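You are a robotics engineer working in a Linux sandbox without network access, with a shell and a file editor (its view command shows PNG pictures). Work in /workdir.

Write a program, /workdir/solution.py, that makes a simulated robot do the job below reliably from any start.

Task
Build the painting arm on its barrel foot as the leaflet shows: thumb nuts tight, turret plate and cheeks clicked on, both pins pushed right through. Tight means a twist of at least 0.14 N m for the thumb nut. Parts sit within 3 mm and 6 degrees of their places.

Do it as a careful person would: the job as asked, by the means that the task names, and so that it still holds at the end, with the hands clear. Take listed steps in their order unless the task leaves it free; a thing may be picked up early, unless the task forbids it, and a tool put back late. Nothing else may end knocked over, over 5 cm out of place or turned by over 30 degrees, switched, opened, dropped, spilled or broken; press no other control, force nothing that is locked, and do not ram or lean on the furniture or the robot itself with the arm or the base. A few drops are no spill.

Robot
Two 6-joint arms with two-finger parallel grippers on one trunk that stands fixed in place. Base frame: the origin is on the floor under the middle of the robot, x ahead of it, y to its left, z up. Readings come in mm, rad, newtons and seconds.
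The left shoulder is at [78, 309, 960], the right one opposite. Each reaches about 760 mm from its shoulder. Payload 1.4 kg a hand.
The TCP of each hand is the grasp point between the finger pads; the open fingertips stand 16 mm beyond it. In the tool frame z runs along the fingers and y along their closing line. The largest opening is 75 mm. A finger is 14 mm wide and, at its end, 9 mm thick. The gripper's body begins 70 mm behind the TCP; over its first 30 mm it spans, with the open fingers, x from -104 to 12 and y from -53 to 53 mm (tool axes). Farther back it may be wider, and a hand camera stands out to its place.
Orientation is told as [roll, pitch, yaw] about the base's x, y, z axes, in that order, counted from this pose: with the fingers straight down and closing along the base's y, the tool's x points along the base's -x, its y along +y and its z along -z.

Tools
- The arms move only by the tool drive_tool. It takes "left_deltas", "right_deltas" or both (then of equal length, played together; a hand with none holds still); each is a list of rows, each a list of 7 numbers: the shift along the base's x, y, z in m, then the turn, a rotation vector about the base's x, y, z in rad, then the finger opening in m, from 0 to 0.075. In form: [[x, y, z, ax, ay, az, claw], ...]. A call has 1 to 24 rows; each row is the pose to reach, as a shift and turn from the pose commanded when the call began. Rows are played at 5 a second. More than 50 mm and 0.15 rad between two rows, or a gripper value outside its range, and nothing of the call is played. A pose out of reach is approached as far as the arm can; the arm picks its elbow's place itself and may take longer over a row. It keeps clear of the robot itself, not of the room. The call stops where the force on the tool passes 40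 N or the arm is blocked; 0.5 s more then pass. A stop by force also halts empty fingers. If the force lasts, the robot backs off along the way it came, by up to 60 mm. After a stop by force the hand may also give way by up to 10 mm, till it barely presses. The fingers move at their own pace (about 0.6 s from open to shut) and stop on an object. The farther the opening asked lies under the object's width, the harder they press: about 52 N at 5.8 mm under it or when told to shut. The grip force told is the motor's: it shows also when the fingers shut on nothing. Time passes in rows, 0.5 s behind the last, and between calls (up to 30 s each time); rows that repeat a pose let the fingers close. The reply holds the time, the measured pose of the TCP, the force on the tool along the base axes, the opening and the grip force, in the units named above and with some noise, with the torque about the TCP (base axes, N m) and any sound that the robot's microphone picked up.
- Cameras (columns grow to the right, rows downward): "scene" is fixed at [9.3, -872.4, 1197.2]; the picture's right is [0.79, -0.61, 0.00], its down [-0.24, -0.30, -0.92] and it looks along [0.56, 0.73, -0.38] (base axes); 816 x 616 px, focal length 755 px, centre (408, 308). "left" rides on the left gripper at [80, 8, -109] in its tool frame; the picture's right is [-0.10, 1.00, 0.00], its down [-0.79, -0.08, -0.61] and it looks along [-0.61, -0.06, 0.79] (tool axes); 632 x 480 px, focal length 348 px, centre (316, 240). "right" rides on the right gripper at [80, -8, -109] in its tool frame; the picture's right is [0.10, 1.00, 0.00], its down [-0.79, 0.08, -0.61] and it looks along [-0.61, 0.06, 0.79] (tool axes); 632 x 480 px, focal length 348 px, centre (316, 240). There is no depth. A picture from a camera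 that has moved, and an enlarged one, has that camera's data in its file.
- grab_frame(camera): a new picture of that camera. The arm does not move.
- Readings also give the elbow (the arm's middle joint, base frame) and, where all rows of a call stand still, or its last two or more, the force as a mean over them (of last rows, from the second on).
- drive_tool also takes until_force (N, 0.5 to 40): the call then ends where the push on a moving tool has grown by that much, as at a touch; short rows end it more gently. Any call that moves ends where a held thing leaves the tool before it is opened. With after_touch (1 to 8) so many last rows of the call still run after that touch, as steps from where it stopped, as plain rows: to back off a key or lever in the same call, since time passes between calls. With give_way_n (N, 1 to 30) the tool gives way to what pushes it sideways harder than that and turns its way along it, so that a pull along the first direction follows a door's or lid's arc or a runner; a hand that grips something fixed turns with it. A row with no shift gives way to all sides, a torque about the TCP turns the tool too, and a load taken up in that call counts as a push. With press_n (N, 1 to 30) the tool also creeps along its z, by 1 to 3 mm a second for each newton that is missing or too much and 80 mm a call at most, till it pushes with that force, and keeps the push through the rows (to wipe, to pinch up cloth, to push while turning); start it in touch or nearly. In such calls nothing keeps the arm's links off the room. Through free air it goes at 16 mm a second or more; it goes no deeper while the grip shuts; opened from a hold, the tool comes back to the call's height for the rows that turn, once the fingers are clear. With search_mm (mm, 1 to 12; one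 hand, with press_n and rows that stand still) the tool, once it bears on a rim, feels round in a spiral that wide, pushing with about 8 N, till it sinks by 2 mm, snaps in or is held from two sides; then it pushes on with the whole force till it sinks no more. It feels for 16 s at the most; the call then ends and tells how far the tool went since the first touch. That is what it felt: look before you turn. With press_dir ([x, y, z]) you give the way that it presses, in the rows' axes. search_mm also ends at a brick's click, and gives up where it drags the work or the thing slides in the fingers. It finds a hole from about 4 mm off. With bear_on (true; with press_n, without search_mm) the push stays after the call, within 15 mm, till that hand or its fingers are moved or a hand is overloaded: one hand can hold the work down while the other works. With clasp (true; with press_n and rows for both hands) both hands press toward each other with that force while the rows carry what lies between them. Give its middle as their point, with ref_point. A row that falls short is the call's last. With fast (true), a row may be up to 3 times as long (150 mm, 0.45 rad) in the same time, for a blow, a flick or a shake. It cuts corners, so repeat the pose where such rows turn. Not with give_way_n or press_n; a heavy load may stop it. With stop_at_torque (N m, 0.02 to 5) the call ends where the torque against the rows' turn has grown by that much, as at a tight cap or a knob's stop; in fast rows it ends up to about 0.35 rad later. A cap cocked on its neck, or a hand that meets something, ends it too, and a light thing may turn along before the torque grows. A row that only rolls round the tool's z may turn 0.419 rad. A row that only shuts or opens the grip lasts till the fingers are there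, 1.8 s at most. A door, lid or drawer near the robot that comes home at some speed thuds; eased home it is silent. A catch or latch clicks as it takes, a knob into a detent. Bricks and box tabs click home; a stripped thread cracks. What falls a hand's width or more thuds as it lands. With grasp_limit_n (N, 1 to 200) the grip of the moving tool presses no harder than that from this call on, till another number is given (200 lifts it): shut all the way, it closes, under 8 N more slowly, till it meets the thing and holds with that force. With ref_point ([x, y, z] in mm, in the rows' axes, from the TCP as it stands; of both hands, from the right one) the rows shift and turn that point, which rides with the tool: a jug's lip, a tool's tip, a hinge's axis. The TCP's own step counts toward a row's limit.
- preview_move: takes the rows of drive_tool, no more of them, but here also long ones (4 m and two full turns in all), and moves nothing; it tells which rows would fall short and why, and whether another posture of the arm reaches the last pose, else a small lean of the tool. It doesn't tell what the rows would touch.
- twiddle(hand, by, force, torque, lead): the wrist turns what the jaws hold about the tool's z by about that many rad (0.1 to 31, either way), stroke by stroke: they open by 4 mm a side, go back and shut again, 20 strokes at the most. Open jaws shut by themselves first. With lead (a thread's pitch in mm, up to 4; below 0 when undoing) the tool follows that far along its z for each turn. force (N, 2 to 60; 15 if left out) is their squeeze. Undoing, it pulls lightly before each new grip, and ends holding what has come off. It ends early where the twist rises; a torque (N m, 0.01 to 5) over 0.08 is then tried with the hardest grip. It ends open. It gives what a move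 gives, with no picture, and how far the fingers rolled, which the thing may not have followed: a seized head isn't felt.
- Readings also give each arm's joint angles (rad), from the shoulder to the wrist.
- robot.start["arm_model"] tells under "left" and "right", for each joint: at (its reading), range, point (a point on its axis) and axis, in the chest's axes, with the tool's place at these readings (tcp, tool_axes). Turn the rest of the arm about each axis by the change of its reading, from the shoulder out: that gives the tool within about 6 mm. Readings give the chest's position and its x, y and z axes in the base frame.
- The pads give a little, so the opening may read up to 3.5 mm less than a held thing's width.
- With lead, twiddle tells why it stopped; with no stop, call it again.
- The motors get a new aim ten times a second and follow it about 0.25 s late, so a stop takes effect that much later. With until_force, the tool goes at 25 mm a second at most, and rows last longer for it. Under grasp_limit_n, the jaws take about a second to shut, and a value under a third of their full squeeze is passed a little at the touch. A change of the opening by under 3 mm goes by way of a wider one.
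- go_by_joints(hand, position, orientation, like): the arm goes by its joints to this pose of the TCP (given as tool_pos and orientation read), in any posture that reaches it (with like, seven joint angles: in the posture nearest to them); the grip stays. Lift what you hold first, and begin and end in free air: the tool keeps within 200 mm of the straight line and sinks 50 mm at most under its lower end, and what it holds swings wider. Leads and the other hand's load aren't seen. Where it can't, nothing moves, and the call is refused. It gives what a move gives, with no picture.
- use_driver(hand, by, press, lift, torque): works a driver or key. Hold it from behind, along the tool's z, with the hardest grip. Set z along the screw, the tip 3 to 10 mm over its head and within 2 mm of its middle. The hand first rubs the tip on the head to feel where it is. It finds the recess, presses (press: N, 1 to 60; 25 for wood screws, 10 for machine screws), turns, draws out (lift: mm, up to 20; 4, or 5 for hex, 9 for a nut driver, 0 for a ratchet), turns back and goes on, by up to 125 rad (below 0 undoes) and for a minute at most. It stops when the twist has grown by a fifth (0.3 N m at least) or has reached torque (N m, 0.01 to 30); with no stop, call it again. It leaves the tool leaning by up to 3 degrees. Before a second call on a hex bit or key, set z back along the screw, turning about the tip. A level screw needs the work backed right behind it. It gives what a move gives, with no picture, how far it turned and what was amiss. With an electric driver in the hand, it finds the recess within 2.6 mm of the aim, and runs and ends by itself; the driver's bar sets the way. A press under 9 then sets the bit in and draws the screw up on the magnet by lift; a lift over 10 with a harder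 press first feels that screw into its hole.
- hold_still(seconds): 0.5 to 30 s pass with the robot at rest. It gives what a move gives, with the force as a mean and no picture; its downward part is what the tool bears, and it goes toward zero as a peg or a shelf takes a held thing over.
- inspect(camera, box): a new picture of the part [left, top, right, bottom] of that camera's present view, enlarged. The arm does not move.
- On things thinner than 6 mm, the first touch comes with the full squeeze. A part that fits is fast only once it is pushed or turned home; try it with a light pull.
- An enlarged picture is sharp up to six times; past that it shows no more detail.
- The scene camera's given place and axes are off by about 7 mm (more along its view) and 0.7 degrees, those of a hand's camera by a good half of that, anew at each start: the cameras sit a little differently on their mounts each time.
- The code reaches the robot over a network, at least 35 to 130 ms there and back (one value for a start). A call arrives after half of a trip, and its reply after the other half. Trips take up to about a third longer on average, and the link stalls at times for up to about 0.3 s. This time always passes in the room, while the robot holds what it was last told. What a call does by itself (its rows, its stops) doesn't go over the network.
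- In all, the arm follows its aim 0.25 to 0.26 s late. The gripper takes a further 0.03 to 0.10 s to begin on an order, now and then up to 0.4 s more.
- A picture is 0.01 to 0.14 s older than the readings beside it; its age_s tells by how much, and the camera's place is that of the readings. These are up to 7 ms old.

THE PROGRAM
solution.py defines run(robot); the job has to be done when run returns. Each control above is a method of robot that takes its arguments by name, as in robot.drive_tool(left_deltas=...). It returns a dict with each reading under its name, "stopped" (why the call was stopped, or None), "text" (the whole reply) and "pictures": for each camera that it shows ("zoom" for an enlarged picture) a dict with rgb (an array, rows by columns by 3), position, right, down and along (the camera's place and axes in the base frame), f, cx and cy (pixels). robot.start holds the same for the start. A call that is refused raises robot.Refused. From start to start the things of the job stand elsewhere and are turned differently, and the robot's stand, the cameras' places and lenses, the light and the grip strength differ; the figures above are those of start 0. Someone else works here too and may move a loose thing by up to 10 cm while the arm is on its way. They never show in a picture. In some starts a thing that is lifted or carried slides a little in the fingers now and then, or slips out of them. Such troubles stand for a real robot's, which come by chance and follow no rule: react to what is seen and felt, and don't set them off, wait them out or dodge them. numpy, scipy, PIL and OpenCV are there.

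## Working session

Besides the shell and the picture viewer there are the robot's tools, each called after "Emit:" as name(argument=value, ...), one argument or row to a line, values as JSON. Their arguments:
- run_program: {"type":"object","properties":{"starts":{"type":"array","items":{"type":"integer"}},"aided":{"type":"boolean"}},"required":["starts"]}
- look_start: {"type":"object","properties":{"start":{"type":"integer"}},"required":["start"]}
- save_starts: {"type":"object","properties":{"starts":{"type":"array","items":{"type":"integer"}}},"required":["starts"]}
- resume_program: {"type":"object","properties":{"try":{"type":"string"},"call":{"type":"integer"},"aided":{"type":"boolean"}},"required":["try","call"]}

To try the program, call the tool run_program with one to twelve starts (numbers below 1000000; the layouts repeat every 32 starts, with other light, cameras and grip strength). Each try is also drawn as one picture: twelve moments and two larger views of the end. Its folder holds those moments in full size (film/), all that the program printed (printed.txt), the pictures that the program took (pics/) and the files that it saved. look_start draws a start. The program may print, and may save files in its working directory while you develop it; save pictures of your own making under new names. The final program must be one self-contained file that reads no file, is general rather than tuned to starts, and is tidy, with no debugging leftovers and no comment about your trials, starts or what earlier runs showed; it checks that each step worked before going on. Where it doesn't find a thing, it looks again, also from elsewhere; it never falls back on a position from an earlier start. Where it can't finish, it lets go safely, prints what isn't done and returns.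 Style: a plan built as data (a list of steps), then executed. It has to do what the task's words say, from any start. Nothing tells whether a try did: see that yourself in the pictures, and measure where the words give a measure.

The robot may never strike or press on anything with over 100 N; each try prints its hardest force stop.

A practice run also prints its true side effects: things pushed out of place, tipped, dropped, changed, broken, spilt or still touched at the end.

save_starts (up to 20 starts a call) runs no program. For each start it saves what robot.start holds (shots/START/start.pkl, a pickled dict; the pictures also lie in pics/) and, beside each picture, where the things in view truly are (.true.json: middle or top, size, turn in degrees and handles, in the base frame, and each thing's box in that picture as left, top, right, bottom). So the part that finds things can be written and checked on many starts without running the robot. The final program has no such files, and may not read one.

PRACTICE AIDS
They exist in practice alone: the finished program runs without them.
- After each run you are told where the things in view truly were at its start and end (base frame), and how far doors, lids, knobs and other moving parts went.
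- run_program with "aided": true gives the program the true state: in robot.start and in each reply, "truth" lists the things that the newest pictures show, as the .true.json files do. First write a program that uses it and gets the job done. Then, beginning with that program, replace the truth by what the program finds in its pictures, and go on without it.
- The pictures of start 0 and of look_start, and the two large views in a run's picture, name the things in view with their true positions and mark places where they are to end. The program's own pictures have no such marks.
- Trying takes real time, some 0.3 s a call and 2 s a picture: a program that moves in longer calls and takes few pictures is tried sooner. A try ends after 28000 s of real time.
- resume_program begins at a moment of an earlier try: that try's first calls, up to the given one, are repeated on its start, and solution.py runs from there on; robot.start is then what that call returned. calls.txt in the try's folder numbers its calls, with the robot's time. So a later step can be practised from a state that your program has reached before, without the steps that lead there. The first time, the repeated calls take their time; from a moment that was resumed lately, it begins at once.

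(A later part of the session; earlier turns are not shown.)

```bash
cd /workdir; cat src/35_locate.py src/40_room.py src/45_find.py
```

```text
# ---------------------------------------------------------------- where a camera is, from the mat's grid

def grid_lines():
    xs, ys = np.arange(-170.0, 111, CELL), np.arange(-350.0, 311, CELL)
    lengthwise = [(x, y + CELL / 2, 0) for x in xs for y in ys[:-1]]
    crosswise = [(x + CELL / 2, y, 0) for x in xs[:-1] for y in ys]
    return np.array(lengthwise + crosswise), np.array([EY] * len(lengthwise) + [EX] * len(crosswise))


CELL = 20.0
GRID = grid_lines()


def grid_probes(view, T, pivot, cov):
    points, tangents = put(T, GRID[0]), GRID[1] @ T[:3, :3].T
    ok = view.shows(points, 8) & (view.depth(points) < 1.7 * view.f)
    points, tangents = points[ok], tangents[ok]
    if len(points):
        strip = points[:, None] + np.linspace(-8, 8, 7)[:, None] * tangents[:, None]
        ok = sample(view.mat, view.pixel(strip)).min(1) > 0.9
        if ok.sum() > 3:
            return [Probes(view, points[ok], tangents[ok], np.ones(ok.sum()), pivot, cov, ridge=True)]
    return []


def square_to_grid(view):
    """Turns the view's pose till the grid's lines run along the axes. Tells whether it found enough."""
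    grey = view.lifted.mean(2)
    ridges = (cv2.GaussianBlur(grey, (0, 0), 1.0) - cv2.GaussianBlur(grey, (0, 0), 2.2)).clip(0) * view.mat
    lines = cv2.createLineSegmentDetector(0, 1.0, 0.6).detect((ridges * 200).clip(0, 255).astype(np.uint8))[0]
    lines = np.zeros((0, 4)) if lines is None else lines[:, 0] + 0.5
    length = norm(lines[:, :2] - lines[:, 2:], axis=1)
    lines, length = lines[length > 12], length[length > 12]
    if len(lines) < 12:
        return False
    for blur in (0.12, 0.08, 0.05, 0.03, 0.02, 0.01, 0.01):
        normal = unit(np.cross(view.ray(lines[:, :2]), view.ray(lines[:, 2:])))
        axis = np.eye(3)[np.abs(normal[:, :2]).argmin(1)]
        miss, J = (normal * axis).sum(1), np.cross(normal, axis)
        Jw = J * (length / (1 + (miss / blur) ** 2) ** 2)[:, None]
        view.T = nudged(view.T, np.r_[0, 0, 0, np.linalg.solve(Jw.T @ J + np.eye(3), -Jw.T @ miss)])
    return True


def step_to_grid(view):
    """Shifts a squared view's pose, by under half a cell, till the grid's pitch and lines agree."""
    grey = view.lifted.mean(2)
    rows, columns = np.nonzero(view.mat)
    ridges = (grey - cv2.GaussianBlur(grey, (0, 0), 2.5)).clip(-3, 3)[rows, columns]
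    floor = view.on_level(np.c_[columns, rows] + 0.5) - view.eye
    near = norm(floor, axis=1) < 490
    sums = [np.bincount(np.rint(floor[near, k] * 4 + 2000).astype(int), ridges[near], 4001) for k in (0, 1)]
    trials = []
    for scale in np.arange(0.86, 1.14, 0.002):
        bins = (np.arange(-2000, 2001) / 4 * scale % CELL * 2).astype(int) % 40
        folds = [ndimage.gaussian_filter1d(np.bincount(bins, s, 40), 1.0, mode="wrap") for s in sums]
        trials.append((sum(f.max() for f in folds), scale, [(f.argmax() + 0.5) / 2 for f in folds]))
    _, scale, phases = max(trials)
    shift = (-vec(*phases) - view.eye[:2]) % CELL - CELL / 2
    view.T = shifted(view.T, np.r_[shift, view.eye[2] * (scale - 1)])


def outline_of(view, marks, bodies, most):
    """The edges that the view shows of the marks, which are some of the bodies."""
    lines = [view.outline(s, T, view.obstacles([b for b in bodies if b[0] is not s], put(T, s.centre), s.radius), most)
             for s, T in marks]
    return [np.concatenate(column) for column in zip(*lines)]


def fit_camera(views, cov, bodies, marks, rounds=3, pivot=None):
    """Moves the views of one camera to where the grid and the marks (fixed bodies) show them to be."""
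    def make_probes(T, about, doubt):
        probes = [p for view in views for p in grid_probes(view, T, about, doubt)]
        for view, (points, tangents, weights) in outlines:
            ok = view.shows(put(T, points), 5)
            if ok.sum() > 3:
                probes.append(Probes(view, put(T, points[ok]), tangents[ok] @ T[:3, :3].T, weights[ok] / 2, about, doubt))
        return probes

    outlines = [(view, outline_of(view, marks, bodies, 200)) for view in views]
    fit = fit_pose(make_probes, pose(), cov, views[0].eye if pivot is None else pivot, rounds)
    for view in views:
        view.T = inv(fit.T) @ view.T
    return fit


def cell_scores(view, bodies, reach):
    """How well the fixed edges agree with the view's pose shifted by whole cells: [(score, shift)], best first."""
    scores, (points, tangents, weights) = [], outline_of(view, bodies, bodies, 300)
    for i, j in itertools.product(range(-reach, reach + 1), repeat=2):
        shift = vec(i, j, 0) * CELL
        ok = view.shows(points - shift)
        score = 0.0
        if ok.sum() > 3:
            probes = Probes(view, points[ok] - shift, tangents[ok], weights[ok], view.eye, np.zeros((6, 6)))
            score = probes.scores(np.zeros((1, 6)), 1.0)[0]
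        scores.append((score, shift))
    return sorted(scores, key=lambda s: -s[0])


def find_mat(picture):
    """The fixed camera's pose in the mat's frame; None if the mat isn't seen."""
    view = View(picture, picture_pose(picture))
    blueness = (view.tint[..., 1] - view.tint[..., 0]).clip(-0.1, 0.25) * (view.tint[..., 2] > 4.1)
    rim = np.vstack([np.linspace(a, b, 30) for a, b in itertools.pairwise(np.resize(rect(-1, 1, -1, 1), (5, 2)))])
    inner, outer = (layer((-30, -20) + rim * (vec(150, 340) + reach), 0) for reach in (-14, 20))
    origins = layer(list(itertools.product(range(300, 720, 5), range(-260, 260, 5))), MAT_HEIGHT)
    contrast = np.subtract(*(sample(blueness, view.pixel(origins[:, None] + ring)).mean(1) for ring in (inner, outer)))
    origin, fixed, trials = origins[contrast.argmax()], [(MAT, pose()), (BARREL.shape, pose())], []
    for shift in [(0, 0, 0), (14, 0, 0), (-14, 0, 0), (0, 14, 0), (0, -14, 0)]:
        trial = View(picture, shifted(view.T, -origin - shift))
        fit = fit_camera([trial], spread(8, 0.8), fixed, fixed, rounds=5)
        trials.append((fit.score, trial.T))
    score, T = max(trials, key=lambda trial: trial[0])
    return T if score > 0.25 else None


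def true_mount(views, mount):
    """A hand camera's pose on its tool, from pictures of the open fingers (views in the tool's frame)."""
    def make_probes(T, about, doubt):
        probes, fingers = [], fingers_at(T, WIDEST)
        for view, k in itertools.product(views, (0, 1)):
            lines = view.outline(*fingers[k], placed([fingers[1 - k]]))
            sure = (lines[2] == 1) & (put(inv(T), lines[0])[:, 2] > -38)
            probes.append(Probes(view, *(column[sure] for column in lines), about, doubt))
        return probes

    return inv(fit_pose(make_probes, pose(), spread(5, 0.4), 10 * EZ, 4).T) @ mount


# ---------------------------------------------------------------- room to move

MARGINS, MAP_CELLS = (1.0, 3.0, 7.0, 14.0, 14.0), (1.0, 1.5, 3.0, 4.0, 4.0)
FLOORS = np.r_[np.add(MARGINS[:4], TABLE), 45]    # the last map also leaves room for things that have been moved
MAP_LOW, MAP_HIGH = vec(-700, -760), vec(460, 760)
TIGHT, ROOMY, WIDE = (0, 1, 2), (1, 2, 3), (4, 4, 4)


@functools.lru_cache(300)
def tops(shape, place, level):
    """The heights of a placed shape, grown by a margin, as (slices, patch) pieces of a map."""
    T, margin, cell, patches = np.reshape(place, (4, 4)), MARGINS[level], MAP_CELLS[level], []
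    for solid in shape.solids:
        normals, corners = solid.normals @ T[:3, :3].T, put(T, solid.corners)[:, :2]
        low, high = ((np.clip(c, MAP_LOW, MAP_HIGH) - MAP_LOW) // cell
                     for c in (corners.min(0) - margin - cell, corners.max(0) + margin + cell))
        x, y = (MAP_LOW[k] + (np.arange(low[k], high[k]) + 0.5) * cell for k in (0, 1))
        top, bottom = np.full((2, len(x), len(y)), vec(1e4, -1e4)[:, None, None], np.float32)
        for n, d in zip(normals, solid.offsets - normals @ T[:3, 3] - margin):
            z = -(n[0] * x[:, None] + n[1] * y + d) / (n[2] if abs(n[2]) > 1e-4 else 1e-4)
            np.minimum(top, z, top) if n[2] >= -1e-4 else np.maximum(bottom, z, bottom)
        patches.append((tuple(map(slice, low.astype(int), high.astype(int))), np.where(top > bottom, top, TABLE)))
    return patches


class Room:
    """The space above a set of bodies, as height maps with narrower and wider margins."""

    def __init__(self, bodies):
        self.bodies, self.maps = bodies, {}

    def heights(self, level):
        if level not in self.maps:
            size = ((MAP_HIGH - MAP_LOW) // MAP_CELLS[level]).astype(int)
            heights = self.maps[level] = np.full(size, FLOORS[level], np.float32)
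            for shape, T in self.bodies:
                for where, patch in tops(shape, tuple(T.ravel()), level):
                    np.maximum(heights[where], patch, heights[where])
        return self.maps[level]

    def headroom(self, points, level):
        heights = self.heights(level)
        i, j = (((points[..., k] - MAP_LOW[k]) / MAP_CELLS[level]).astype(np.int32).clip(0, heights.shape[k] - 1)
                for k in (0, 1))
        return points[..., 2] - heights[i, j]

    def takes(self, poses, points, level):
        """For each pose, whether the points that ride on it are all in the free."""
        rows, points = poses[:, :3].astype(np.float32), np.c_[points, np.ones(len(points))].T.astype(np.float32)
        return np.concatenate([self.headroom((rows[k:k + 200] @ points).swapaxes(1, 2), level).min(1) > 0
                               for k in range(0, len(rows), 200)] + [np.zeros(0, bool)])

    def takes_hand(self, tools, openings, levels, rough=False):
        """For each tool pose, whether the hand has room with its fingers that far open."""
        free, halves = np.ones(len(tools), bool), np.minimum(np.reshape(openings, (-1, 1)), WIDEST) / 2
        for shape, step, level, side in ((FINGER_TIP, 3.5, levels[0], 1), (FINGER_TIP, 3.5, levels[0], -1),
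                                         (PALM, 11, levels[2], 0), (LENS, 11, levels[2], 0),
                                         (FINGER_ROOT, 6, levels[1], 1), (FINGER_ROOT, 6, levels[1], -1)):
            poses = shifted(tools, side * halves * tools[:, :3, 1])[free]
            free[free] = self.takes(poses, (shape.hull if rough else shape.cover(step)) * (1, side or 1, 1), level)
        return free

    def takes_path(self, arm, path, levels, openings):
        """Whether the arm, with what it holds, can pass through these joint readings."""
        limbs = np.array([limb_poses(arm.side, q) for q in path])
        ends = [arm.tool(path[k]) @ inv(arm.base() @ limbs[k, 3]) for k in (0, -1)]
        tools = np.array([(ends[0] + share * (ends[1] - ends[0])) @ arm.base() @ T
                          for share, T in zip(np.linspace(0, 1, len(path)), limbs[:, 3])])
        return (all(self.takes_hand(tools, opening, levels).all() for opening in openings)
                and all(self.takes(arm.base() @ limbs[:, k], LIMBS[k].cover(20), 3).all() for k in (1, 2))
                and (not arm.load or self.takes(tools @ arm.load.in_hand, arm.load.shape.cover(4), levels[0]).all()))

    def exits(self, arm, q, opening):
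        """Ways up into the open from these joint readings: (height, joint readings to pass)."""
        found = []
        for back in (0, 40):
            out = arm.joints(backed(arm.tool(q), back)) if back else q
            if back and not (leeway(out) > 0.04 and self.takes_path(arm, np.array([out]), TIGHT, [opening])):
                break
            for lift in (0, 30, 60, 100, 150, 220):
                up = raised(arm, out, lift)
                if up is not None and (not lift or self.takes_path(arm, joint_line(arm, out, up)[1:], TIGHT, [opening])):
                    found.append((lift + back, [out] * bool(back) + [up] * bool(lift)))
            if len(found) > 2 or arm.load:
                break
        return found

    def route(self, arm, goal, opening):
        """The legs (joint readings, opening) of a way to the goal, as low as is safe; None if there is none."""
        pairs = sorted(itertools.product(self.exits(arm, arm.q, arm.width), self.exits(arm, goal, opening)),
                       key=lambda pair: pair[0][0] + pair[1][0])
        for detour in ([], [PARKED]):
            for (_, out), (_, back_in) in pairs:
                down = [*detour, *back_in[::-1], goal]
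                across = [[arm.q, *out][-1], *down[:len(detour) + 1]]
                if all(self.takes_path(arm, joint_line(arm, a, b), WIDE, {arm.width, opening})
                       for a, b in itertools.pairwise(across)):
                    return [(q, None) for q in out] + [(q, None if arm.load else opening) for q in down]
        return None

    def passable(self, arm, tool, opening, load=None):
        """Whether the arm has a way from its parking place to the tool's pose."""
        q = arm.joints(tool)
        return leeway(q) > 0.04 and self.route(arm.imagined(PARKED, opening, load), q, opening) is not None


def pieces(A, B, step):
    """In how many steps of that length a move between two poses is made; a turn counts at an arm of 300 mm."""
    move = gap(A, B)
    return max(norm(move[:3]), 300 * norm(move[3:])) / step


def joint_line(arm, a, b, step=12.0):
    tools = [limb_poses(arm.side, q)[3] for q in np.linspace(a, b, 7)]
    return np.linspace(a, b, int(6 * max(pieces(A, B, step) for A, B in zip(tools, tools[1:]))) + 2)


def raised(arm, q, lift):
    """The joint readings with the tool that much higher, and nearer to the shoulder if need be."""
    T = arm.tool(q)
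    inward = unit((arm.shoulder() - T[:3, 3]) * (1, 1, 0))
    for share in (0, 0.3, 0.6, 1, -0.3):
        up = arm.joints(shifted(T, lift * (EZ + share * inward))) if lift else q
        if leeway(up) > 0.04 or not lift:
            return up
    return None


# ---------------------------------------------------------------- finding loose parts

COLOURS = {  # ranges of hue (degrees), saturation and brightness
    "red": ((-25, 8), (0.55, 9), (2.5, 9)), "orange": ((-70, -45), (0.5, 9), (3, 9)),
    "brass": ((-88, -70), (0.5, 9), (3, 9)), "wood": ((-80, -42), (0.13, 0.45), (4.2, 9)),
    "blue": ((90, 130), (0.45, 9), (2.5, 9)), "green": ((-165, -125), (0.45, 9), (3, 9)),
    "pink": ((0, 30), (0.2, 0.5), (4.3, 9)), "dark": ((-180, 180), (0, 0.3), (0, 4.25)),
    "white": ((-180, 180), (0, 0.085), (4.25, 9))}
TIPS = layer(list(itertools.product(range(-28, 29, 4), repeat=2)), 0) * DEG
VOXEL = vec(5, 5, 7)
SEARCHED = np.stack(np.meshgrid(np.arange(-225, 240, VOXEL[0]), np.arange(-500, 460, VOXEL[1]),
                                np.arange(-7, 50, VOXEL[2]), indexing="ij"), -1)


def coloured(view, colour):
    """Where the view shows the colour. White counts only near edges, for the table is white as well."""
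    if colour not in view.masks:
        redness, blueness = np.moveaxis(view.tint[..., :2] - view.colour_cast(), 2, 0)
        values = (np.arctan2(blueness, redness) / DEG, np.hypot(redness, blueness), view.tint[..., 2])
        mask = np.all([(low <= v) & (v <= high) for v, (low, high) in zip(values, COLOURS[colour])], 0)
        if colour == "white":
            reach = np.ones((int(view.f * 9 / norm(view.eye - view.on_level(view.size * (0.5, 0.3)))) | 1,) * 2)
            mask &= cv2.morphologyEx(view.tint[..., 2], cv2.MORPH_GRADIENT, reach) > 0.2
        view.masks[colour] = mask.astype(np.uint8)
    return view.masks[colour]


def open_ground(view, bodies):
    """Where the view is not taken up by the bodies."""
    size = (view.size // 5).astype(int)
    uv = (np.stack(np.meshgrid(*map(np.arange, size)), -1).reshape(-1, 2) + 0.5) * view.size / size
    free = ~hidden_by(placed(view.blockers + bodies, 2.0), view.eye, view.on_level(uv, 3.0))
    return cv2.resize(free.reshape(size[::-1]).astype(np.uint8), view.rgb.shape[1::-1], interpolation=cv2.INTER_NEAREST)


def peaks(share, places, least, most):
    """The middles of the highest patches in a map of the places, the highest first."""
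    found = []
    while share.max() > least and len(found) < most:
        top = np.unravel_index(share.argmax(), share.shape)
        labels = ndimage.label(share > 0.7 * share.max())[0]
        patch = places[labels == labels[top]]
        patch = patch[norm(patch - places[top], axis=1) < 40, :]
        found.append(patch.mean(0))
        share[cKDTree(patch[:, :2]).query(places[:, :, 0, :2], distance_upper_bound=16)[0] < 16] = 0
    return found


def blobs(views, bodies, colours):
    """For each colour, the middles of the small spaces that most views show in it, the surest first."""
    points, weights = SEARCHED.reshape(-1, 3), []
    seen, hits = np.zeros(len(points)), {colour: np.zeros(len(points)) for colour in colours}
    for view in views:
        index = np.flatnonzero(view.shows(points))
        u, v = view.pixel(points[index]).astype(int).T
        weights.append(open_ground(view, bodies) / np.float32(sum(norm(o.eye - view.eye) < 1 for o in views) ** 0.4))
        seen[index] += weights[-1][v, u]
        for colour in colours:
            hits[colour][index] += weights[-1][v, u] * coloured(view, colour)[v, u]
    found, by_the_cloth = {}, (SEARCHED[..., 0] > 145) & (SEARCHED[..., 1] > 260)
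    for colour in colours:
        share = (hits[colour] / (seen + 0.5) * (seen > 1.2)).reshape(SEARCHED.shape[:3])
        share = ndimage.gaussian_filter(share, (0.7, 0.7, 0.5), mode="nearest")
        share -= ndimage.grey_opening(share, (13, 13, 1) if colour in ("wood", "green") else (8, 8, 1))
        share *= np.where((SEARCHED[..., 0] > (240 if colour == "red" else 192)) | by_the_cloth, 0.5, 1)
        found[colour] = peaks(share * (1 - SEARCHED[..., 2] / 250), SEARCHED, 0.15, 10)
    if "white" in colours:
        found["white"] = eyelets(views, weights) + found["white"]
    return found


def eyelets(views, weights):
    """The middles of upright spacers: where the views show a dark hole in a bright ring."""
    places = np.stack(np.meshgrid(np.arange(-225, 240, 1.3), np.arange(-500, 460, 1.3), (0.0, 12.0), indexing="ij"), -1)
    ring = np.zeros((9, 9), np.uint8)
    ring[[0, 4, 8, 4, 1, 1, 7, 7], [4, 0, 4, 8, 1, 7, 1, 7]] = 1
    hits, seen = np.zeros((2, *places.shape[:3]))
    for (view, weight), k in itertools.product(zip(views, weights), (0, 1)):
        uv = view.pixel(places[:, :, k])
        light, weight = sample(view.tint[..., 2], uv), sample(np.pad(weight[1:-1, 1:-1], 1), uv)
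        hits[..., k] += weight * (cv2.erode(light, ring) - light).clip(0, 0.3)
        seen[..., k] += weight
    return peaks(hits / (seen + 1), places - 6 * EZ, 0.04, 6)


def laid(kind, T, ground, tips):
    """The part let down from T onto the ground, with that of the tips in which it lies lowest: (pose, tipped)."""
    middle = put(T, kind.middle)
    points = (put(T, kind.shape.cover(5)) - middle) @ Rotation.from_rotvec(tips).as_matrix().swapaxes(1, 2)
    heights = -ground.headroom(points + middle * (1, 1, 0), 0).min(1) - MARGINS[0]
    best = (heights + 1.5 * norm(tips, axis=1)).argmin()
    return nudged(T, np.r_[0, 0, heights[best] - middle[2], tips[best]], middle), tips[best].any()


def ways_to_lie(kind, rest, spot, ground):
    """The poses with this side up in which the part's coloured middle is over the spot: [(pose, tipped)]."""
    found = []
    for yaw in np.arange(0, 359 / kind.symmetry(rest), min(20, 900 / kind.shape.radius)) * DEG:
        T = pose(R=rz(yaw)) @ rest
        T = shifted(T, (spot - put(T, kind.tinted.mean(0))) * (1, 1, 0))
        around = (put(T, kind.shape.cover(5)) - put(T, kind.middle)) * (1.15, 1.15, 0)
        floor = -ground.headroom(around + put(T, kind.middle) * (1, 1, 0), 0) - MARGINS[0]
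        found += [(shifted(T, level * EZ), False) for level in (0, TABLE) if (np.abs(floor - level) < 1).mean() > 0.35]
        if np.ptp(floor) > 1:
            axis = np.cross(unit((floor - floor.mean()).clip(-6, 6) @ around), EZ)
            found += [laid(kind, T, ground, tips) for tips in (TIPS, 12 * DEG * axis[None], 24 * DEG * axis[None])]
    return found


def overlaps(kind, poses, spot, sights):
    """For each pose, how well the outline of the part's coloured piece matches the patches of that colour."""
    shares, corners = np.zeros(len(poses)), np.array([put(T, kind.tinted_corners) for T in poses])
    for view, _ in sights:
        scale = 24 * view.depth(spot) / view.f / (norm(np.ptp(kind.tinted_corners, axis=0)) / 2 + 5)
        window = view.pixel(spot) + (np.stack(np.meshgrid(range(48), range(48)), -1) - 24) / scale
        patch = sample(coloured(view, kind.colour), window) > 0
        for k, uv in enumerate((view.pixel(corners) - view.pixel(spot)) * scale + 24):
            drawn = cv2.fillConvexPoly(np.zeros((48, 48), np.uint8), cv2.convexHull(np.rint(uv).astype(np.int32)), 1)
            shares[k] += (drawn & patch).sum() / max((drawn | patch).sum(), 1)
    return shares / len(sights)


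def lying_doubt(shift, turn, tipped):
    return spread((shift, shift, 0.6 * shift), 0.7 * turn) if tipped else spread((shift, shift, 0.3), (0.4, 0.4, turn))


def colour_match(kind, T, sights):
    """How well the views bear out the part's colours at that pose, from 0 to 1."""
    def share(points, *colours):
        return np.mean([np.max([sample(coloured(view, c), view.pixel(put(T, points))) for c in colours], 0)
                        for view, _ in sights])

    if kind.colour == "red":
        return np.sqrt(share(kind.tinted, "red") * share(kind.untinted, "dark", "red"))
    return max(share(kind.tinted, kind.colour), 0.5 * (kind.colour == "white"))


def clearest(views, bodies, spot, radius, count=4):
    """The views that show the ball round the spot best, one for each standpoint, as (view, obstacles)."""
    around, ranked, chosen = np.r_[np.eye(3), -np.eye(3)[:2]], [], []
    for view in views:
        if view.shows(spot + 6 * around, 5).all():
            obstacles = view.obstacles(bodies, spot, radius)
            shown = 1 - hidden_by(obstacles, view.eye, spot + 9 * around + 4 * EZ).mean()
            whole = view.shows(spot + 0.7 * radius * around).all()
            if shown > 0.3:
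                ranked.append((norm(view.eye - spot) / view.f / shown ** 2 * (1 if whole else 2), view, obstacles))
    for _, view, obstacles in sorted(ranked, key=lambda entry: entry[0]):
        if all(norm(view.eye - other.eye) > 30 for other, _ in chosen):
            chosen.append((view, obstacles))
    return chosen[:count]


def recognise(kind, spot, views, bodies):
    """The best fit of a part of this kind whose coloured middle is near the spot; None if there is none."""
    ground, guesses = Room(bodies), []
    sights = clearest(views, bodies, spot, norm(kind.shape.hull - kind.tinted.mean(0), axis=1).max() + 5)
    for ways in filter(None, (ways_to_lie(kind, rest, spot, ground) for rest, _ in kind.rests if sights)):
        matches = vec(*[colour_match(kind, T, sights) for T, _ in ways])
        matches *= (matches > 0.2) * (0.2 + overlaps(kind, [T for T, _ in ways], spot, sights))
        guesses += [(matches[k] * 0.97 ** rank, *ways[k]) for rank, k in enumerate(np.argsort(-matches)[:8])]
    guesses.sort(key=lambda guess: -guess[0])
    fits = [judged(kind, T, tipped, 3.5, sights, ground, 60) for match, T, tipped in guesses[:18] if match > 0.4 * guesses[0][0]]
    fits = [judged(kind, fit.T, fit.tipped, 1.5, sights, ground, 200) for fit in sorted(fits, key=lambda f: -f.score)[:3]]
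    best = max(fits, key=lambda fit: fit.score, default=None)
    return best and (right_way_round(kind, best, sights, ground) if best.score > 0.15 else best)


def judged(kind, T, tipped, doubt, sights, ground, most):
    """A fit whose score takes in the colours, and whether the part would lie so."""
    fit = fit_shape(kind.shape, T, lying_doubt(doubt, 3 * doubt, tipped), sights, most=most)
    sunk = np.abs(ground.headroom(put(fit.T, kind.shape.cover(5)), 0).min() + MARGINS[0]) if tipped else 0
    fit.evidence = fit.support * (1 - 0.2 / max(fit.score, 0.01))
    fit.score *= (0.6 + 0.4 * colour_match(kind, fit.T, sights)) * fit.support / (fit.support + 20)
    fit.tipped, fit.score = tipped, fit.score - 0.01 * min(sunk, 8)
    return fit


def right_way_round(kind, fit, sights, ground):
    """Of the half turns that give the part much the same outline, the one that the most edges bear out."""
    fits = [judged(kind, fit.T @ flip, fit.tipped, 1.2, sights, ground, 2000) for flip in kind.flips]
    log("flips", [(f.score, f.evidence) for f in fits])  # DEV
    return max(fits, key=lambda f: f.evidence)
```

```bash
cd /workdir; cat src/50_grasp.py src/55_plan.py
```

```text
# ---------------------------------------------------------------- choosing grasps

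PUT_DOWN_COST = 3.0


@dataclass
class Grasps:
    """Ways to take hold of a part: tool poses in its frame by [variant, family], with a width and a cost each."""
    tools: np.ndarray
    widths: np.ndarray
    costs: np.ndarray


@functools.cache
def grasps_of(kind):
    found, points = [], kind.shape.cover(2.5)
    for (point, axis, width, cost), side, turn, (depth, extra) in itertools.product(
            kind.grips, (1, -1), np.arange(0, 360, 10) * DEG, ((7, 0), (11, 0.15), (13.5, 0.5))):
        z = rot(axis * turn) @ (EX if axis[2] else EZ)
        T = pose(point - depth * z, np.column_stack([np.cross(side * axis, z), side * axis, z]))
        x, y, z = put(inv(T), points).T
        under_finger = (x < 8.5) & np.any([(z < end + 1.5) & (x > back - 1.5) for end, back, _ in FINGER_STEPS], 0)
        if not ((under_finger & (np.abs(y) > width / 2 + 0.8)) | (z < np.where(x < 16, -58, -95))).any():
            found.append((T, width, cost + extra))
    tools, widths, costs = (np.array(column) for column in zip(*found))
    return Grasps(np.array(kind.variants)[:, None] @ tools, widths, costs)


def pokes_at(point, way):
    """The ways to set the shut fingertips 4 mm short of a point, so as to push it along the way."""
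    tip, found = box(-7, 7, -8.5, 8.5, 6, 16.3), []
    for yaw, pitch, roll in itertools.product(*(np.arange(*r) * DEG for r in ((0, 360, 15), (0, 80, 10), (0, 360, 30)))):
        R = rz(yaw) @ ry(-pitch) @ rz(roll - yaw) @ DOWN
        corners = tip @ R.T
        foremost = corners[corners @ way > (corners @ way).max() - 2.5]
        if len(foremost) > 1 and (pitch or not yaw):
            found.append(pose(point - 4 * way - foremost.mean(0), R))
    return Grasps(np.array([found]), np.full(len(found), -8.0), np.zeros(len(found)))


def flat_tops(kind, T):
    """Up to three points on top of a lying part that a fingertip can bear on, with their cost."""
    top, points = Room([(kind.shape, T)]), put(T, kind.shape.cover(2.5))
    around = top.headroom(points[:, None] + layer(circle(0, 0, 4, 8), 0), 0) + MARGINS[0]
    points, found = points[(np.abs(around) < 3).all(1)], []
    while len(points) and len(found) < 3:
        away = norm((points - put(T, kind.middle))[:, :2], axis=1)
        found.append((points[away.argmin()], away.min() / 40))
        points = points[norm(points - found[-1][0], axis=1) > 25]
    return found


@dataclass
class Move:
    """A hold on a part, and the pose to bring it to; None for its place in the work.

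    The part is first taken to be turned by 'relabel', which leaves it looking the same.
    """
    arm: Arm
    relabel: np.ndarray
    grasp: np.ndarray
    width: float
    rest: np.ndarray | None
    cost: float


class Holds:
    """Rates the holds on a part in a room. Shunned are tool poses that have failed."""

    def __init__(self, room, arms, kind, grasps=None, shunned=()):
        self.room, self.arms, self.kind, self.shunned = room, arms, kind, shunned
        self.grasps = grasps or grasps_of(kind)

    def at(self, T, way=-EZ, stroke=20.0, among=True, rough=False):
        """The cost of each [arm, variant, family] hold on the part at T, where it comes in along the way."""
        tools = T @ self.grasps.tools
        costs = np.full((len(self.arms), *tools.shape[:2]), np.inf)
        for arm, out, allowed in zip(self.arms, costs, np.broadcast_to(among, costs.shape)):
            index = np.nonzero(allowed & (tools[..., 2, 2] < 0.1))
            at, widths = tools[index], self.grasps.widths[index[1]]
            q = arm.rough_joints(np.array([at, shifted(at, -(stroke + 12) * way), backed(at, 35)]))
            spare = np.minimum(leeway(q), q[..., 2] - 0.35).min(0)
            wrist = put(inv(arm.chest), at[:, :3, 3] - 170 * at[:, :3, 2])
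            ok = (spare > 0.08) & (arm.side * wrist[:, 1] < 170)
            ok[ok] = off_the_trunk(inv(arm.base()) @ at[ok])
            checks = [(at, 8, True)] + ([] if rough else [(at, 8, False), (at, 0, False), (backed(at, 20), 8, False),
                                                          (shifted(at, -stroke * way), 0, False)])
            for poses, extra, hull_only in checks:
                ok[ok] = self.room.takes_hand(poses[ok], (widths[ok] + extra).clip(0), TIGHT, hull_only)
            cost = np.arccos((at[:, :3, 2] @ way).clip(-1, 1)) + 4 * (0.3 - spare).clip(0) + 0.1 * np.abs(q[0, :, 5])
            cost[ok] += 0.5 * ~self.room.takes_hand(at[ok], widths[ok] + 14, ROOMY, rough)
            for T_failed in self.shunned:
                alike = (at[:, :3, :3] * T_failed[:3, :3]).sum((1, 2)) > 2.85
                cost += 1.5 * (alike & (norm(at[:, :3, 3] - T_failed[:3, 3], axis=1) < 20))
            out[index] = np.where(ok, cost, np.inf)
        return costs

    def distinct(self, costs, most):
        """The cheapest (arm, variant, family) entries whose holds differ clearly."""
        chosen, order = [], np.argsort(costs, None)[:min(400, np.isfinite(costs).sum())]
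        for a, variant, family in zip(*np.unravel_index(order, costs.shape)):
            T = self.grasps.tools[variant, family]
            if len(chosen) < most and all(a != b or np.abs((T - other)[:3] * (50, 50, 50, 1)).max() > 11 for b, other in chosen):
                chosen.append((a, T))
                yield a, variant, family

    def spots(self):
        """Some open places on the mat."""
        cell = MAP_CELLS[1]
        bare = np.abs(self.room.heights(1) - MARGINS[1]) < 0.1
        space = cv2.distanceTransform(bare.astype(np.uint8), cv2.DIST_L2, 5) * cell
        for _ in range(6):
            i, j = np.unravel_index(space.argmax(), space.shape)
            yield np.r_[MAP_LOW + vec(i, j) * cell, 0]
            cv2.circle(space, (int(j), int(i)), int(80 / cell), 0, -1)

    def stopovers(self):
        """Poses in which the part can be put down: (pose, costs of its holds by [arm, family], cost of lying so)."""
        found, spots, flat = [], list(self.spots()), Room([])
        for rest, lean in self.kind.rests:
            rest = shifted(rest, -put(rest, self.kind.shape.centre) * (1, 1, 0))
            tools = shifted(rest @ self.grasps.tools, TABLE * EZ)
            among = flat.takes_hand(tools.reshape(-1, 4, 4), np.tile(self.grasps.widths + 8, len(tools)), TIGHT, True)
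            for spot, yaw in itertools.product(spots, np.arange(0, 359 / self.kind.symmetry(rest), 30) * DEG):
                T = pose(spot, rz(yaw)) @ rest
                shadow = put(T, self.kind.shape.cover(5)) * (1, 1, 0)
                clear, spacious = (np.abs(self.room.headroom(shadow, k) + MARGINS[k]).max() < 0.1 for k in (2, 3))
                if clear and among.any():
                    costs = self.at(T, among=among.reshape(tools.shape[:2]), rough=True)
                    found.append((T, costs.min(1), PUT_DOWN_COST + 0.15 / lean + 0.7 * (not spacious)))
        return found

    def sweeps(self, nut):
        """(arm, first grasp, angle) for turning the nut about its axis, the best first."""
        costs = self.at(nut, stroke=8) + self.grasps.costs
        worst, options = costs, []
        for steps in range(1, 9):
            worst = np.maximum(worst, np.roll(costs, steps, 1))
            options += [(worst[index] + 6 / steps, index, steps) for index in self.distinct(worst, 4)]
        return [(self.arms[a], self.grasps.tools[variant, family], steps * 2 * np.pi / costs.shape[1])
                for _, (a, variant, family), steps in sorted(options)]


class Planner(Holds):
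    """Finds how to bring a part to a step's goal, by way of put-downs on the mat where one grasp won't do."""

    def __init__(self, room, arms, step, goal, grasps=None, shunned=()):
        super().__init__(room, arms, step.kind, grasps, shunned)
        self.step, self.goal = step, goal
        self.places = np.min([self.at(shifted(goal, -slack * step.way), step.way, step.stroke - slack) + 0.4 * k
                              for k, slack in enumerate(step.slacks)], 0)

    def outlook(self):
        """The cost still to come for each [arm, family] hold, and for each stopover."""
        to_go, values = self.places.min(1), []
        for _ in range(4):
            values = [cost + (holds + self.grasps.costs + to_go).min() for _, holds, cost in self.stopovers]
            to_go = np.min([to_go] + [s[1] + value for s, value in zip(self.stopovers, values)], 0)
        return to_go, values

    def value(self, picks):
        """The cost of the whole way to the goal, given the costs of the first holds."""
        picks = picks.min(1) + self.grasps.costs
        direct = (picks + self.places.min(1)).min()
        return direct if direct < PUT_DOWN_COST + 1.5 else (picks + self.outlook[0]).min()

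    def moves(self, picks, direct=True):
        """The first moves of the plans that lead to the goal, the best first."""
        picks = picks + self.grasps.costs
        moves = self.pairs(picks, self.places, None, 12) if direct else []
        yield from (move for move in moves if move.cost < PUT_DOWN_COST + 1.5)
        moves, values = [move for move in moves if move.cost >= PUT_DOWN_COST + 1.5], self.outlook[1]
        totals = [(picks.min(1) + s[1]).min() + value for s, value in zip(self.stopovers, values)]
        for k in np.argsort(totals)[:min(10, np.isfinite(totals).sum())]:
            rest = self.stopovers[k][0]
            moves += self.pairs(picks, self.at(rest) + values[k], rest, 3)
        yield from sorted(moves, key=lambda move: move.cost)

    def pairs(self, picks, places, rest, most):
        """The cheapest pairs of a pick and a place with the same hold."""
        variants, moves = self.kind.variants, []
        for a, _, family in self.distinct((picks.min(1) + places.min(1))[:, None], most):
            costs = picks[a, :, family, None] + places[a, :, family] + 0.4 * (1 - np.eye(len(variants)))
            i, j = np.unravel_index(costs.argmin(), costs.shape)
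            moves.append(Move(self.arms[a], variants[i] @ inv(variants[j]), self.grasps.tools[j, family],
                              self.grasps.widths[family], rest, costs[i, j]))
        return sorted(moves, key=lambda move: move.cost)

    def deliverable(self, move):
        """Whether the arm can bring the part to where the move sets it down."""
        step, load = self.step, Part(self.kind, self.goal, None, inv(move.grasp))
        above = shifted(self.goal, -(step.stroke + 12) * step.way) if move.rest is None else shifted(move.rest, 15 * EZ)
        return self.room.passable(move.arm, above @ move.grasp, move.width, load)

    def drags(self, T, holds):
        """Moves that drag the part under a fingertip to where it is easier to hold, the best first."""
        points, shifts = put(T, self.kind.shape.cover(5)), []
        others = Room([body for body in holds.room.bodies if body[0] is not MAT and body[0] is not LEAFLET])
        for way in layer(circle(0, 0, 1, 12), 0):
            for far in range(10, 170, 10):
                moved = points + far * way
                if any(room.headroom(moved + raised_by * EZ, level).min() < min(room.headroom(points + raised_by * EZ, level).min(), 0) - 1
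                       for room, level, raised_by in ((holds.room, 0, 2), (others, 2, 8))):
                    break
                if far % 40 == 0 and moved[:, 0].min() > TABLE_EDGE + 15:
                    costs = holds.at(shifted(T, far * way), rough=True)
                    nearest = min(norm((moved.mean(0) - arm.shoulder())[:2]) for arm in self.arms)
                    ease = min(self.value(costs), 20 + abs(nearest - 420) / 30) + 4 / np.sqrt(1 + np.isfinite(costs).sum())
                    shifts.append((ease + far / 200, far * way))
        moves, with_part = [], Room(holds.room.bodies + [(self.kind.shape, T)])
        for point, extra in flat_tops(self.kind, T):
            pokes = pokes_at(point, -EZ)
            starts = Holds(with_part, self.arms, self.kind, pokes, self.shunned).at(pose())
            tips = Holds(holds.room, self.arms, self.kind, pokes)
            for ease, shift in sorted(shifts, key=lambda entry: entry[0])[:12]:
                costs = starts
                for share in (1, 0.75, 0.5, 0.25):
                    costs = np.maximum(costs, tips.at(pose(share * shift - 4 * EZ), among=np.isfinite(costs)))
                moves += [Move(self.arms[a], pose(), inv(T) @ pokes.tools[0, k], 0, shifted(T, shift), ease + extra + costs[a, 0, k])
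                          for a, _, k in tips.distinct(costs, 2)]
        return sorted(moves, key=lambda move: move.cost)


# ---------------------------------------------------------------- the plan

@dataclass
class Step:
    """One part to fit. Its place is given in the frame of the earlier step's part that takes it."""
    name: str
    kind: Kind
    on: str
    place: tuple
    stroke: float                 # how far it goes in
    home: tuple | None = None     # its holder on the mat, if it has one
    way: np.ndarray = field(default_factory=lambda: -EZ)
    nose: tuple = (0, 0, 0)       # the point that goes in first
    back: tuple | None = None     # where a fingertip may push it home
    slacks: tuple = (0,)          # how far short of its place it may be let go
    finish: str = "seat"          # seat, screw, click or push


PLAN = [
    Step("battery", BATTERY, "barrel", (0, -33.6, 12), 34, back=(0, 0, 48.3), slacks=(0, 5, 10)),
    Step("base servo", SERVO, "barrel", (0, 0, 18), 28, nose=(0, 10, 0), back=(0, 0, 59.8), slacks=(0, 5, 12)),
    Step("far spacer", SPACER, "barrel", (42, 0, 46), 30, slacks=(0, 6, 12)),
    Step("near spacer", SPACER, "barrel", (-42, 0, 46), 30, slacks=(0, 6, 12)),
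    Step("bridge plate", BRIDGE, "barrel", (0, 0, 58), 20, home=(-35, 125, 8), slacks=(0, 3)),
    Step("far thumb nut", NUT, "barrel", (42, 0, 63), 13, slacks=(5.5,), finish="screw"),
    Step("near thumb nut", NUT, "barrel", (-42, 0, 63), 13, slacks=(5.5,), finish="screw"),
    Step("bearing ring", RING, "base servo", (0, 0, 45), 15, home=(-30, 205, 8), slacks=(0, 2, 4)),
    Step("turret plate", TURRET, "base servo", (0, 0, 51), 9, home=(70, 180, 8), back=(0, 0, 9.9), finish="click"),
    Step("far cheek", CHEEK, "turret plate", (15.1, 24.5, 0), 10, home=(70, 280, 1), back=(0, 0, 53.9), finish="click"),
    Step("near cheek", CHEEK, "turret plate", (-15.1, 24.5, 0), 10, home=(-5, 280, 1), back=(0, 0, 53.9), finish="click"),
    Step("upper link", LINK, "turret plate", (0, 24.5, 3.8), 50, home=(80, -320, 0), back=(0, 0, 114)),
    Step("shoulder pin", SHOULDER_PIN, "upper link", (-18.1, 0, 38.2), 44, home=(-130, -130, 15), way=EX,
         nose=(44, 0, 0), back=(-12, 0, 0), slacks=(10, 18, 26), finish="push"),
    Step("forearm", FOREARM, "upper link", (0, 0, 100.2), 31, nose=(0, 0, -14)),
    Step("elbow pin", ELBOW_PIN, "upper link", (-11.9, 0, 100.2), 32, home=(-130, -190, 15), way=EX,
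         nose=(32, 0, 0), back=(-12, 0, 0), slacks=(6, 12, 18), finish="push"),
    Step("wrist block", BLOCK, "forearm", (0, -83.9, 2.1), 19.5, back=(0, 0, 21.8), slacks=(0, 5)),
    Step("wrist servo", WRIST_SERVO, "wrist block", (0, 18, 5.8), 16, back=(5.55, 0, 29.9), slacks=(0, 3, 7)),
    Step("brush", BRUSH, "wrist block", (0, -18, 21.8), 68, home=(-80, -310, 70), nose=(0, 0, -68),
         back=(0, 0, 21.9), slacks=(3, 12, 25)),
]
```

```bash
cd /workdir; cat src/60_bench.py src/65_scout.py
```

```text
# ---------------------------------------------------------------- the bench: what is known, moves and looks

SIGHT = vec(-np.sin(20 * DEG), 0, np.cos(20 * DEG))
STIFFNESS = 1.7    # N for each mm that the command lies beyond a touch


class Trouble(Exception):
    """Something did not go as planned."""


class Bench:
    def __init__(self, robot):
        self.robot, self.arms, self.casts = robot, [], {}
        self.scene = self.furniture = None
        self.fitted = {"barrel": Part(BARREL, pose(), spread(0.2, 0.1))}
        self.parts, self.lost, self.shunned = [self.fitted["barrel"]], [], []

    def call(self, tool, **arguments):
        reply = getattr(self.robot, tool)(**arguments)
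        for arm in self.arms:
            if arm.hand + "_joint angles" in reply:
                arm.take(reply)
        self.follow_loads()
        return reply

    def follow_loads(self):
        for arm in self.arms:
            if arm.load:
                arm.load.T = arm.tool() @ arm.load.in_hand

    def lose(self, part):
        log("LOST", name_of(part.kind), part.T)  # DEV
        self.parts.remove(part)
        self.lost.append(part)
        self.fitted = {name: other for name, other in self.fitted.items() if other is not part}

    def loose(self):
        return [p for p in self.parts if p not in self.fitted.values() and all(p is not arm.load for arm in self.arms)]

    def bodies(self, but=None):
        return [(MAT, pose()), (STANDS, pose()), *[(p.shape, p.T) for p in self.parts if p is not but]]

    def landmarks(self):
        return [(MAT, pose()), (BARREL.shape, self.fitted["barrel"].T)]

    def room(self, but=None):
        return Room(self.bodies(but) + self.furniture)

    # ---- moves

    def drive(self, arm, path, opening=None, dwell=0, **options):
        """Drives through the joint readings, a row each, dwells for some rows, and returns the last reply."""
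        arm.opening = arm.opening if opening is None else float(np.clip(opening, 0, WIDEST))
        poses = [limb_poses(arm.side, q)[3] for q in path]
        poses += [poses[-1] if poses else arm.aim] * dwell
        if not np.isfinite(poses).all():
            raise Trouble("the move would leave the arm's reach")
        while poses:
            moves = itertools.takewhile(lambda m: norm(m[3:]) < 2.4, (gap(arm.aim, T) for T in poses[:24]))
            rows = [[*(m[:3] / 1000).tolist(), *m[3:].tolist(), arm.opening / 1000] for m in moves]
            reply = self.call("drive_tool", **{arm.hand + "_deltas": rows}, **options)
            arm.aim, poses = poses[len(rows) - 1], poses[len(rows):]
            short = "out of reach" in reply["text"]
            if short or reply["stopped"] or "press_n" in options:
                arm.forget_aim()
                poses = []
            arm.synced = getattr(arm, "synced", 0) and not (reply["stopped"] or "press_n" in options)  # DEV
            self.check_load(arm, reply)
            if short:
                raise Trouble("the arm could not get there")
        return reply

    def check_load(self, arm, reply):
        part = arm.load
        if part:
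            part.clicked |= "snap" in reply.get("heard", "")
            if "left the tool" in (reply["stopped"] or "") or arm.width < arm.opening + 2:
                arm.load = None
                self.lose(part)
                raise Trouble("the part slipped out of the fingers")

    def through(self, arm, poses, **options):
        """Moves the tool through these poses, a row each."""
        path = np.array([arm.joints(T) for T in poses])
        if not leeway(path).min() > 0.02:
            raise Trouble("the move would leave the arm's reach")
        return self.drive(arm, path, dwell=0 if options else 2, **options)

    def straight(self, arm, goal, step=15.0, **options):
        start = arm.aimed()
        move, count = gap(start, goal), int(pieces(start, goal, step)) + 1
        return self.through(arm, [nudged(start, move * k / count) for k in range(1, count + 1)], **options)

    def glide(self, arm, goal, step=12.0):
        """A straight move through free air."""
        if self.straight(arm, goal, step)["stopped"]:
            raise Trouble("the arm was stopped")
        arm.check_aim()

    def grip(self, arm, opening):
        self.drive(arm, [], opening, 1)

    def press(self, arm, way, force, rows, path=(), **options):
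        """Lets the tool creep along the way till it pushes with that force, takes it along the path, and eases off."""
        ends = [limb_poses(arm.side, arm.joints(shifted(arm.aimed(), far * way)))[3][:3, 3] for far in (0, 10)]
        along = unit(ends[1] - ends[0])
        path = [joints_for(arm.side, arm.aim)] * rows + [arm.joints(T) for T in path]
        reply = self.drive(arm, path, press_n=force, press_dir=along.tolist(), **options)
        if not reply["stopped"]:
            arm.aim = shifted(arm.aim, along * np.clip(-arm.force @ along, 0, 25) / STIFFNESS)
            self.straight(arm, arm.tool(), 6)
            arm.aim_checks = 0
        return reply

    def travel(self, arm, goal, opening=None):
        """Moves the tool to the goal over the things on the table."""
        q, opening = arm.joints(goal), arm.width if arm.load or opening is None else min(opening, WIDEST)
        route = self.room(arm.load).route(arm, q, opening) if leeway(q) > 0.03 else None
        if route is None:
            raise Trouble("there is no free way for the arm")
        for via, opening in route:
            if self.drive(arm, joint_line(arm, arm.q, via, 26 if arm.load else 36)[1:], opening, 1)["stopped"]:
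                raise Trouble("the arm was stopped on its way")
            arm.check_aim()
        resync(self, arm)  # DEV

    def park(self, arm):
        goal = arm.tool(PARKED)
        if norm(gap(arm.tool(), goal)[:3]) > 60:
            self.travel(arm, goal)

    def take_up(self, arm):
        for other in self.arms:
            if other is not arm:
                self.park(other)

    def viewpoint(self, arm, focus, distance, roll=0.0):
        """A tool pose from which the hand's camera looks down on the focus past the fingers; None if there is none."""
        x, y, _ = focus - arm.shoulder()
        room = self.room(arm.load)
        for share, pitch in itertools.product((1, 0.5, 0), sorted(np.arange(-40, 61, 10) * DEG, key=abs)):
            R = rz(np.arctan2(y, x)) @ ry(-pitch) @ rz(share * roll) @ DOWN
            T = pose(focus - R @ (distance * SIGHT + arm.mount[:3, 3]), R)
            q = arm.joints(T)
            if (leeway(q) > 0.12 and 0.55 < q[2] < 2.0 and arm.side * put(inv(arm.chest), T[:3, 3])[1] < 100
                    and room.takes_path(arm, np.array([q]), WIDE, [WIDEST]) and room.passable(arm, T, WIDEST)):
                return T
        return None

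    # ---- looks

    def picture(self, camera, box=None):
        reply = self.call("inspect", camera=camera, box=box) if box else self.call("grab_frame", camera=camera)
        return reply["pictures"]["zoom" if box else camera]

    def blockers(self, camera):
        return [body for arm in self.arms for body in arm.bodies()[:3 if arm.hand == camera else None]]

    def view(self, picture, camera, T):
        view = View(picture, T, self.blockers(camera))
        view.cast = self.casts.get(camera)
        return view

    def enlarged(self, camera, wide, focus, size):
        """A closer view of that many mm around the focus."""
        half = np.clip(wide.f * size / wide.depth(focus) / wide.size[1], 1 / 6, 1) * wide.size / 2
        middle = wide.pixel(focus).clip(half, wide.size - half)
        return self.view(self.picture(camera, [*(middle - half).tolist(), *(middle + half).tolist()]), camera, wide.T)

    def scene_view(self, focus=None, size=0):
        if focus is None:
            return self.view(self.picture("scene"), "scene", self.scene.T)
        return self.enlarged("scene", self.scene, focus, size)

    def look(self, arm, *closer):
        """The hand camera's views, wide and of each (focus, size). The arm learns from them where it is."""
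        picture = self.picture(arm.hand)
        if pieces(picture_pose(picture), arm.read @ arm.told_mount, 0.5) > 1:
            self.call("hold_still", seconds=0.5)
            picture = self.picture(arm.hand)
        expected, cov = arm.camera()
        wide, bodies, prior = self.view(picture, arm.hand, expected), self.bodies(), 3 * cov + spread(0.5, 0.1)
        unsure = np.trace(levered(cov, wide.on_level(wide.middle * (1, 0.5)) - wide.eye)[:2, :2]) > 25
        if unsure and square_to_grid(wide):
            step_to_grid(wide)
            fit_camera([wide], spread(1.5, 0.4), bodies, self.landmarks()[:1])
            (best, shift), (second, _) = cell_scores(wide, self.landmarks(), 2)[:2]
            wide.T, prior, unsure = shifted(wide.T, shift), spread(1.5, 0.4), best < 1.25 * second
        fit = fit_camera([wide], prior, bodies, self.landmarks())
        log("look", arm.hand, unsure, fit.score, fit.support, gap(expected, wide.T), np.trace(cov[:3, :3]) ** 0.5)  # DEV
        if unsure or fit.score < 0.25 or fit.support < 12:
            wide.T = expected
        else:
            self.casts.setdefault(arm.hand, wide.cast)
            arm.learn(wide.T, 2 * fit.cov + spread(0.1, 0.03))
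            self.follow_loads()
            wide.blockers = self.blockers(arm.hand)
        return [wide, *(self.enlarged(arm.hand, wide, *c) for c in closer)]

    def watch(self, arm, focus, size):
        """Views of the focus by the hand's camera and the fixed one."""
        wide, close = self.look(arm, (focus, size))
        return [close, self.scene_view(focus, size), wide]

    def visit(self, arm, stations, distance, *closer):
        """The views from above each (focus, roll) that the arm can get to; it ends parked."""
        views = []
        self.take_up(arm)
        for focus, roll in stations:
            goal = self.viewpoint(arm, focus, distance, roll)
            if goal is not None:
                self.travel(arm, goal, WIDEST)
                views += self.look(arm, *closer)
        self.park(arm)
        return views

    def refit(self, part, views, *doubts, least=0.2):
        """Fits the part to the views from each of the doubts about its pose, and keeps the best fit if it is good."""
        sights = sights_of(views, self.bodies(part), part.centre, part.shape.radius + 8)
        fits = [fit_shape(part.shape, part.T, part.cov + doubt, sights) for doubt in doubts]
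        fit = max(fits, key=lambda f: f.score - 0.02 * fits.index(f))
        log("refit", name_of(part.kind), [(f.score, gap(part.T, f.T)) for f in fits], fit.support, fit.doubt())  # DEV
        if fit.score < least:
            return False
        part.T, part.cov = fit.T, 2 * fit.cov
        return True


# ---------------------------------------------------------------- knowing where the parts are

SWEEP = ((-20, 130, 0), (-120, 130, 1.2), (-130, 330, 0), (-30, 300, -1.2), (110, 330, 0), (110, 100, 0))
CLOSER_SWEEP = ((-150, 40, 0.8), (-170, 200, -0.8), (-140, 400, 0.8), (0, 420, -0.8), (0, 220, 0.8), (150, 380, 0.8),
                (160, 200, -0.8), (150, 20, 0.8))


class Scout(Bench):
    def set_up(self):
        """Finds the mat, and places the cameras and the arms on it."""
        start = self.robot.start
        picture = start["pictures"]["scene"]
        T = find_mat(picture)
        if T is None:
            picture = self.picture("scene")
            T = find_mat(picture)
        if T is None:
            raise Trouble("the mat is not to be seen")
        told = picture_pose(picture)
        origin = np.r_[(told @ inv(T) + shifted(told, -T[:3, 3]))[:2, 3] / 2, MAT_HEIGHT]
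        chest = pose(start["chest position"] - origin)
        self.furniture = [(TRUNK, chest), (CLOTH, pose()), (LEAFLET, pose((190, 0, 0)))]
        for hand in SIDES:
            self.arms.append(arm := Arm(hand, chest, None))
            arm.take(start)
            arm.forget_aim()
            arm.told_mount = inv(arm.read) @ picture_pose(start["pictures"][hand])
            arm.mount = true_mount([View(start["pictures"][hand], arm.told_mount)], arm.told_mount)
        self.parts += [Part(s.kind, pose(s.home), spread((0.5, 0.5, 0.3), (0.3, 0.3, 1)), handled=True)
                       for s in PLAN if s.home]
        self.lost += sorted((Part(s.kind, None, None) for s in PLAN if not s.home), key=lambda p: -p.kind.bulk)
        for arm in self.arms:
            self.park(arm)
        self.scene = self.view(self.picture("scene"), "scene", T)
        views = [self.scene, self.scene_view(30 * EZ, 170), *self.scene_tiles()]
        fit_camera(views, spread(1.5, 0.15), self.bodies(), self.landmarks(), 4)
        self.casts["scene"] = self.scene.cast
        views += self.sweep(SWEEP, 330)
        self.furniture[0] = TRUNK, pose(np.mean([arm.base()[:3, 3] for arm in self.arms], 0))
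        self.find(views)
        self.review()

    def scene_tiles(self):
        return [self.scene_view(vec(x, y, 0), 260) for x in (-110, 90) for y in (-310, -40, 240)]

    def sweep(self, stations, distance):
        """Each hand's views of its half of the table."""
        return [view for arm in self.arms for view in self.visit(
            arm, [(vec(x, -20 - y * arm.side, 0), roll * arm.side) for x, y, roll in stations], distance)]

    def views_round(self, point):
        arms = sorted(self.arms, key=lambda arm: norm(arm.shoulder() - point))
        stations = [(point + (0, -50, 0), 1.2), (point + (50, 0, 0), 0), (point + (0, 50, 0), -1.2)]
        return [*self.visit(arms[0], stations, 280), *self.visit(arms[1], stations[1:2], 300), self.scene_view(point, 260)]

    def search(self):
        """Looks for the lost parts: round where they were last, then all over the table."""
        last_seen = [part.centre * (1, 1, 0) for part in self.lost if part.T is not None]
        views = []
        for more in (lambda: [view for point in last_seen for view in self.views_round(point)],
                     lambda: self.sweep(CLOSER_SWEEP, 270) + self.scene_tiles(), lambda: self.sweep(SWEEP, 330)):
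            views += more()
            self.find(views)
            if not self.lost:
                return
        raise Trouble("a part is not to be found")

    def find(self, views):
        """Looks in the views for each lost part."""
        if not views:
            return
        spots = blobs(views, self.bodies() + [(CLOTH, pose())], {part.kind.colour for part in self.lost})
        for part in list(self.lost):
            best = None
            if part.T is not None and self.refit(part, views, spread(1, 2), least=0.36):
                self.found(part)
                continue
            for spot in spots[part.kind.colour]:
                taken = any(p.shape.distance(put(inv(p.T), [spot]))[0] < 4 for p in self.parts)
                if not taken and not (best and best.score > 0.33):
                    fit = recognise(part.kind, spot, views, self.bodies())
                    log("find", name_of(part.kind), spot, fit and (fit.score, fit.support, fit.T))  # DEV
                    best = fit if fit and (not best or fit.score > best.score) else best
            if best and best.score > 0.27:
                part.T, part.cov = best.T, 4 * best.cov + lying_doubt(0.5, 1, best.tipped)
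                self.found(part)

    def found(self, part):
        log("FOUND", name_of(part.kind), part.T)  # DEV
        part.clarity = 0.0
        self.lost.remove(part)
        self.parts.append(part)

    def likeness(self, part, view):
        """How well the view bears out the part's pose; None if it doesn't show enough of it."""
        sights = clearest([view], self.bodies(part), part.centre, part.shape.radius + 5)
        fit = sights and fit_shape(part.shape, part.T, part.cov + spread(0.4, 0.7), sights, 2, 120)
        return fit.score if fit and sum(len(p.J) for p in fit.probes) > 25 else None

    def review(self):
        """Checks with the fixed camera that the loose parts still lie where they did."""
        view = self.scene_view()
        for part in self.loose():
            clarity = self.likeness(part, view)
            if clarity is not None and clarity < 0.6 * part.clarity:
                close = self.likeness(part, self.scene_view(part.centre, 2 * part.shape.radius + 40))
                log("REVIEW", name_of(part.kind), part.clarity, clarity, close)  # DEV
                if close is not None and close < min(0.27, 0.7 * part.clarity):
                    self.lose(part)
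                part.clarity = clarity
            part.clarity = part.clarity or clarity or 0.0
```

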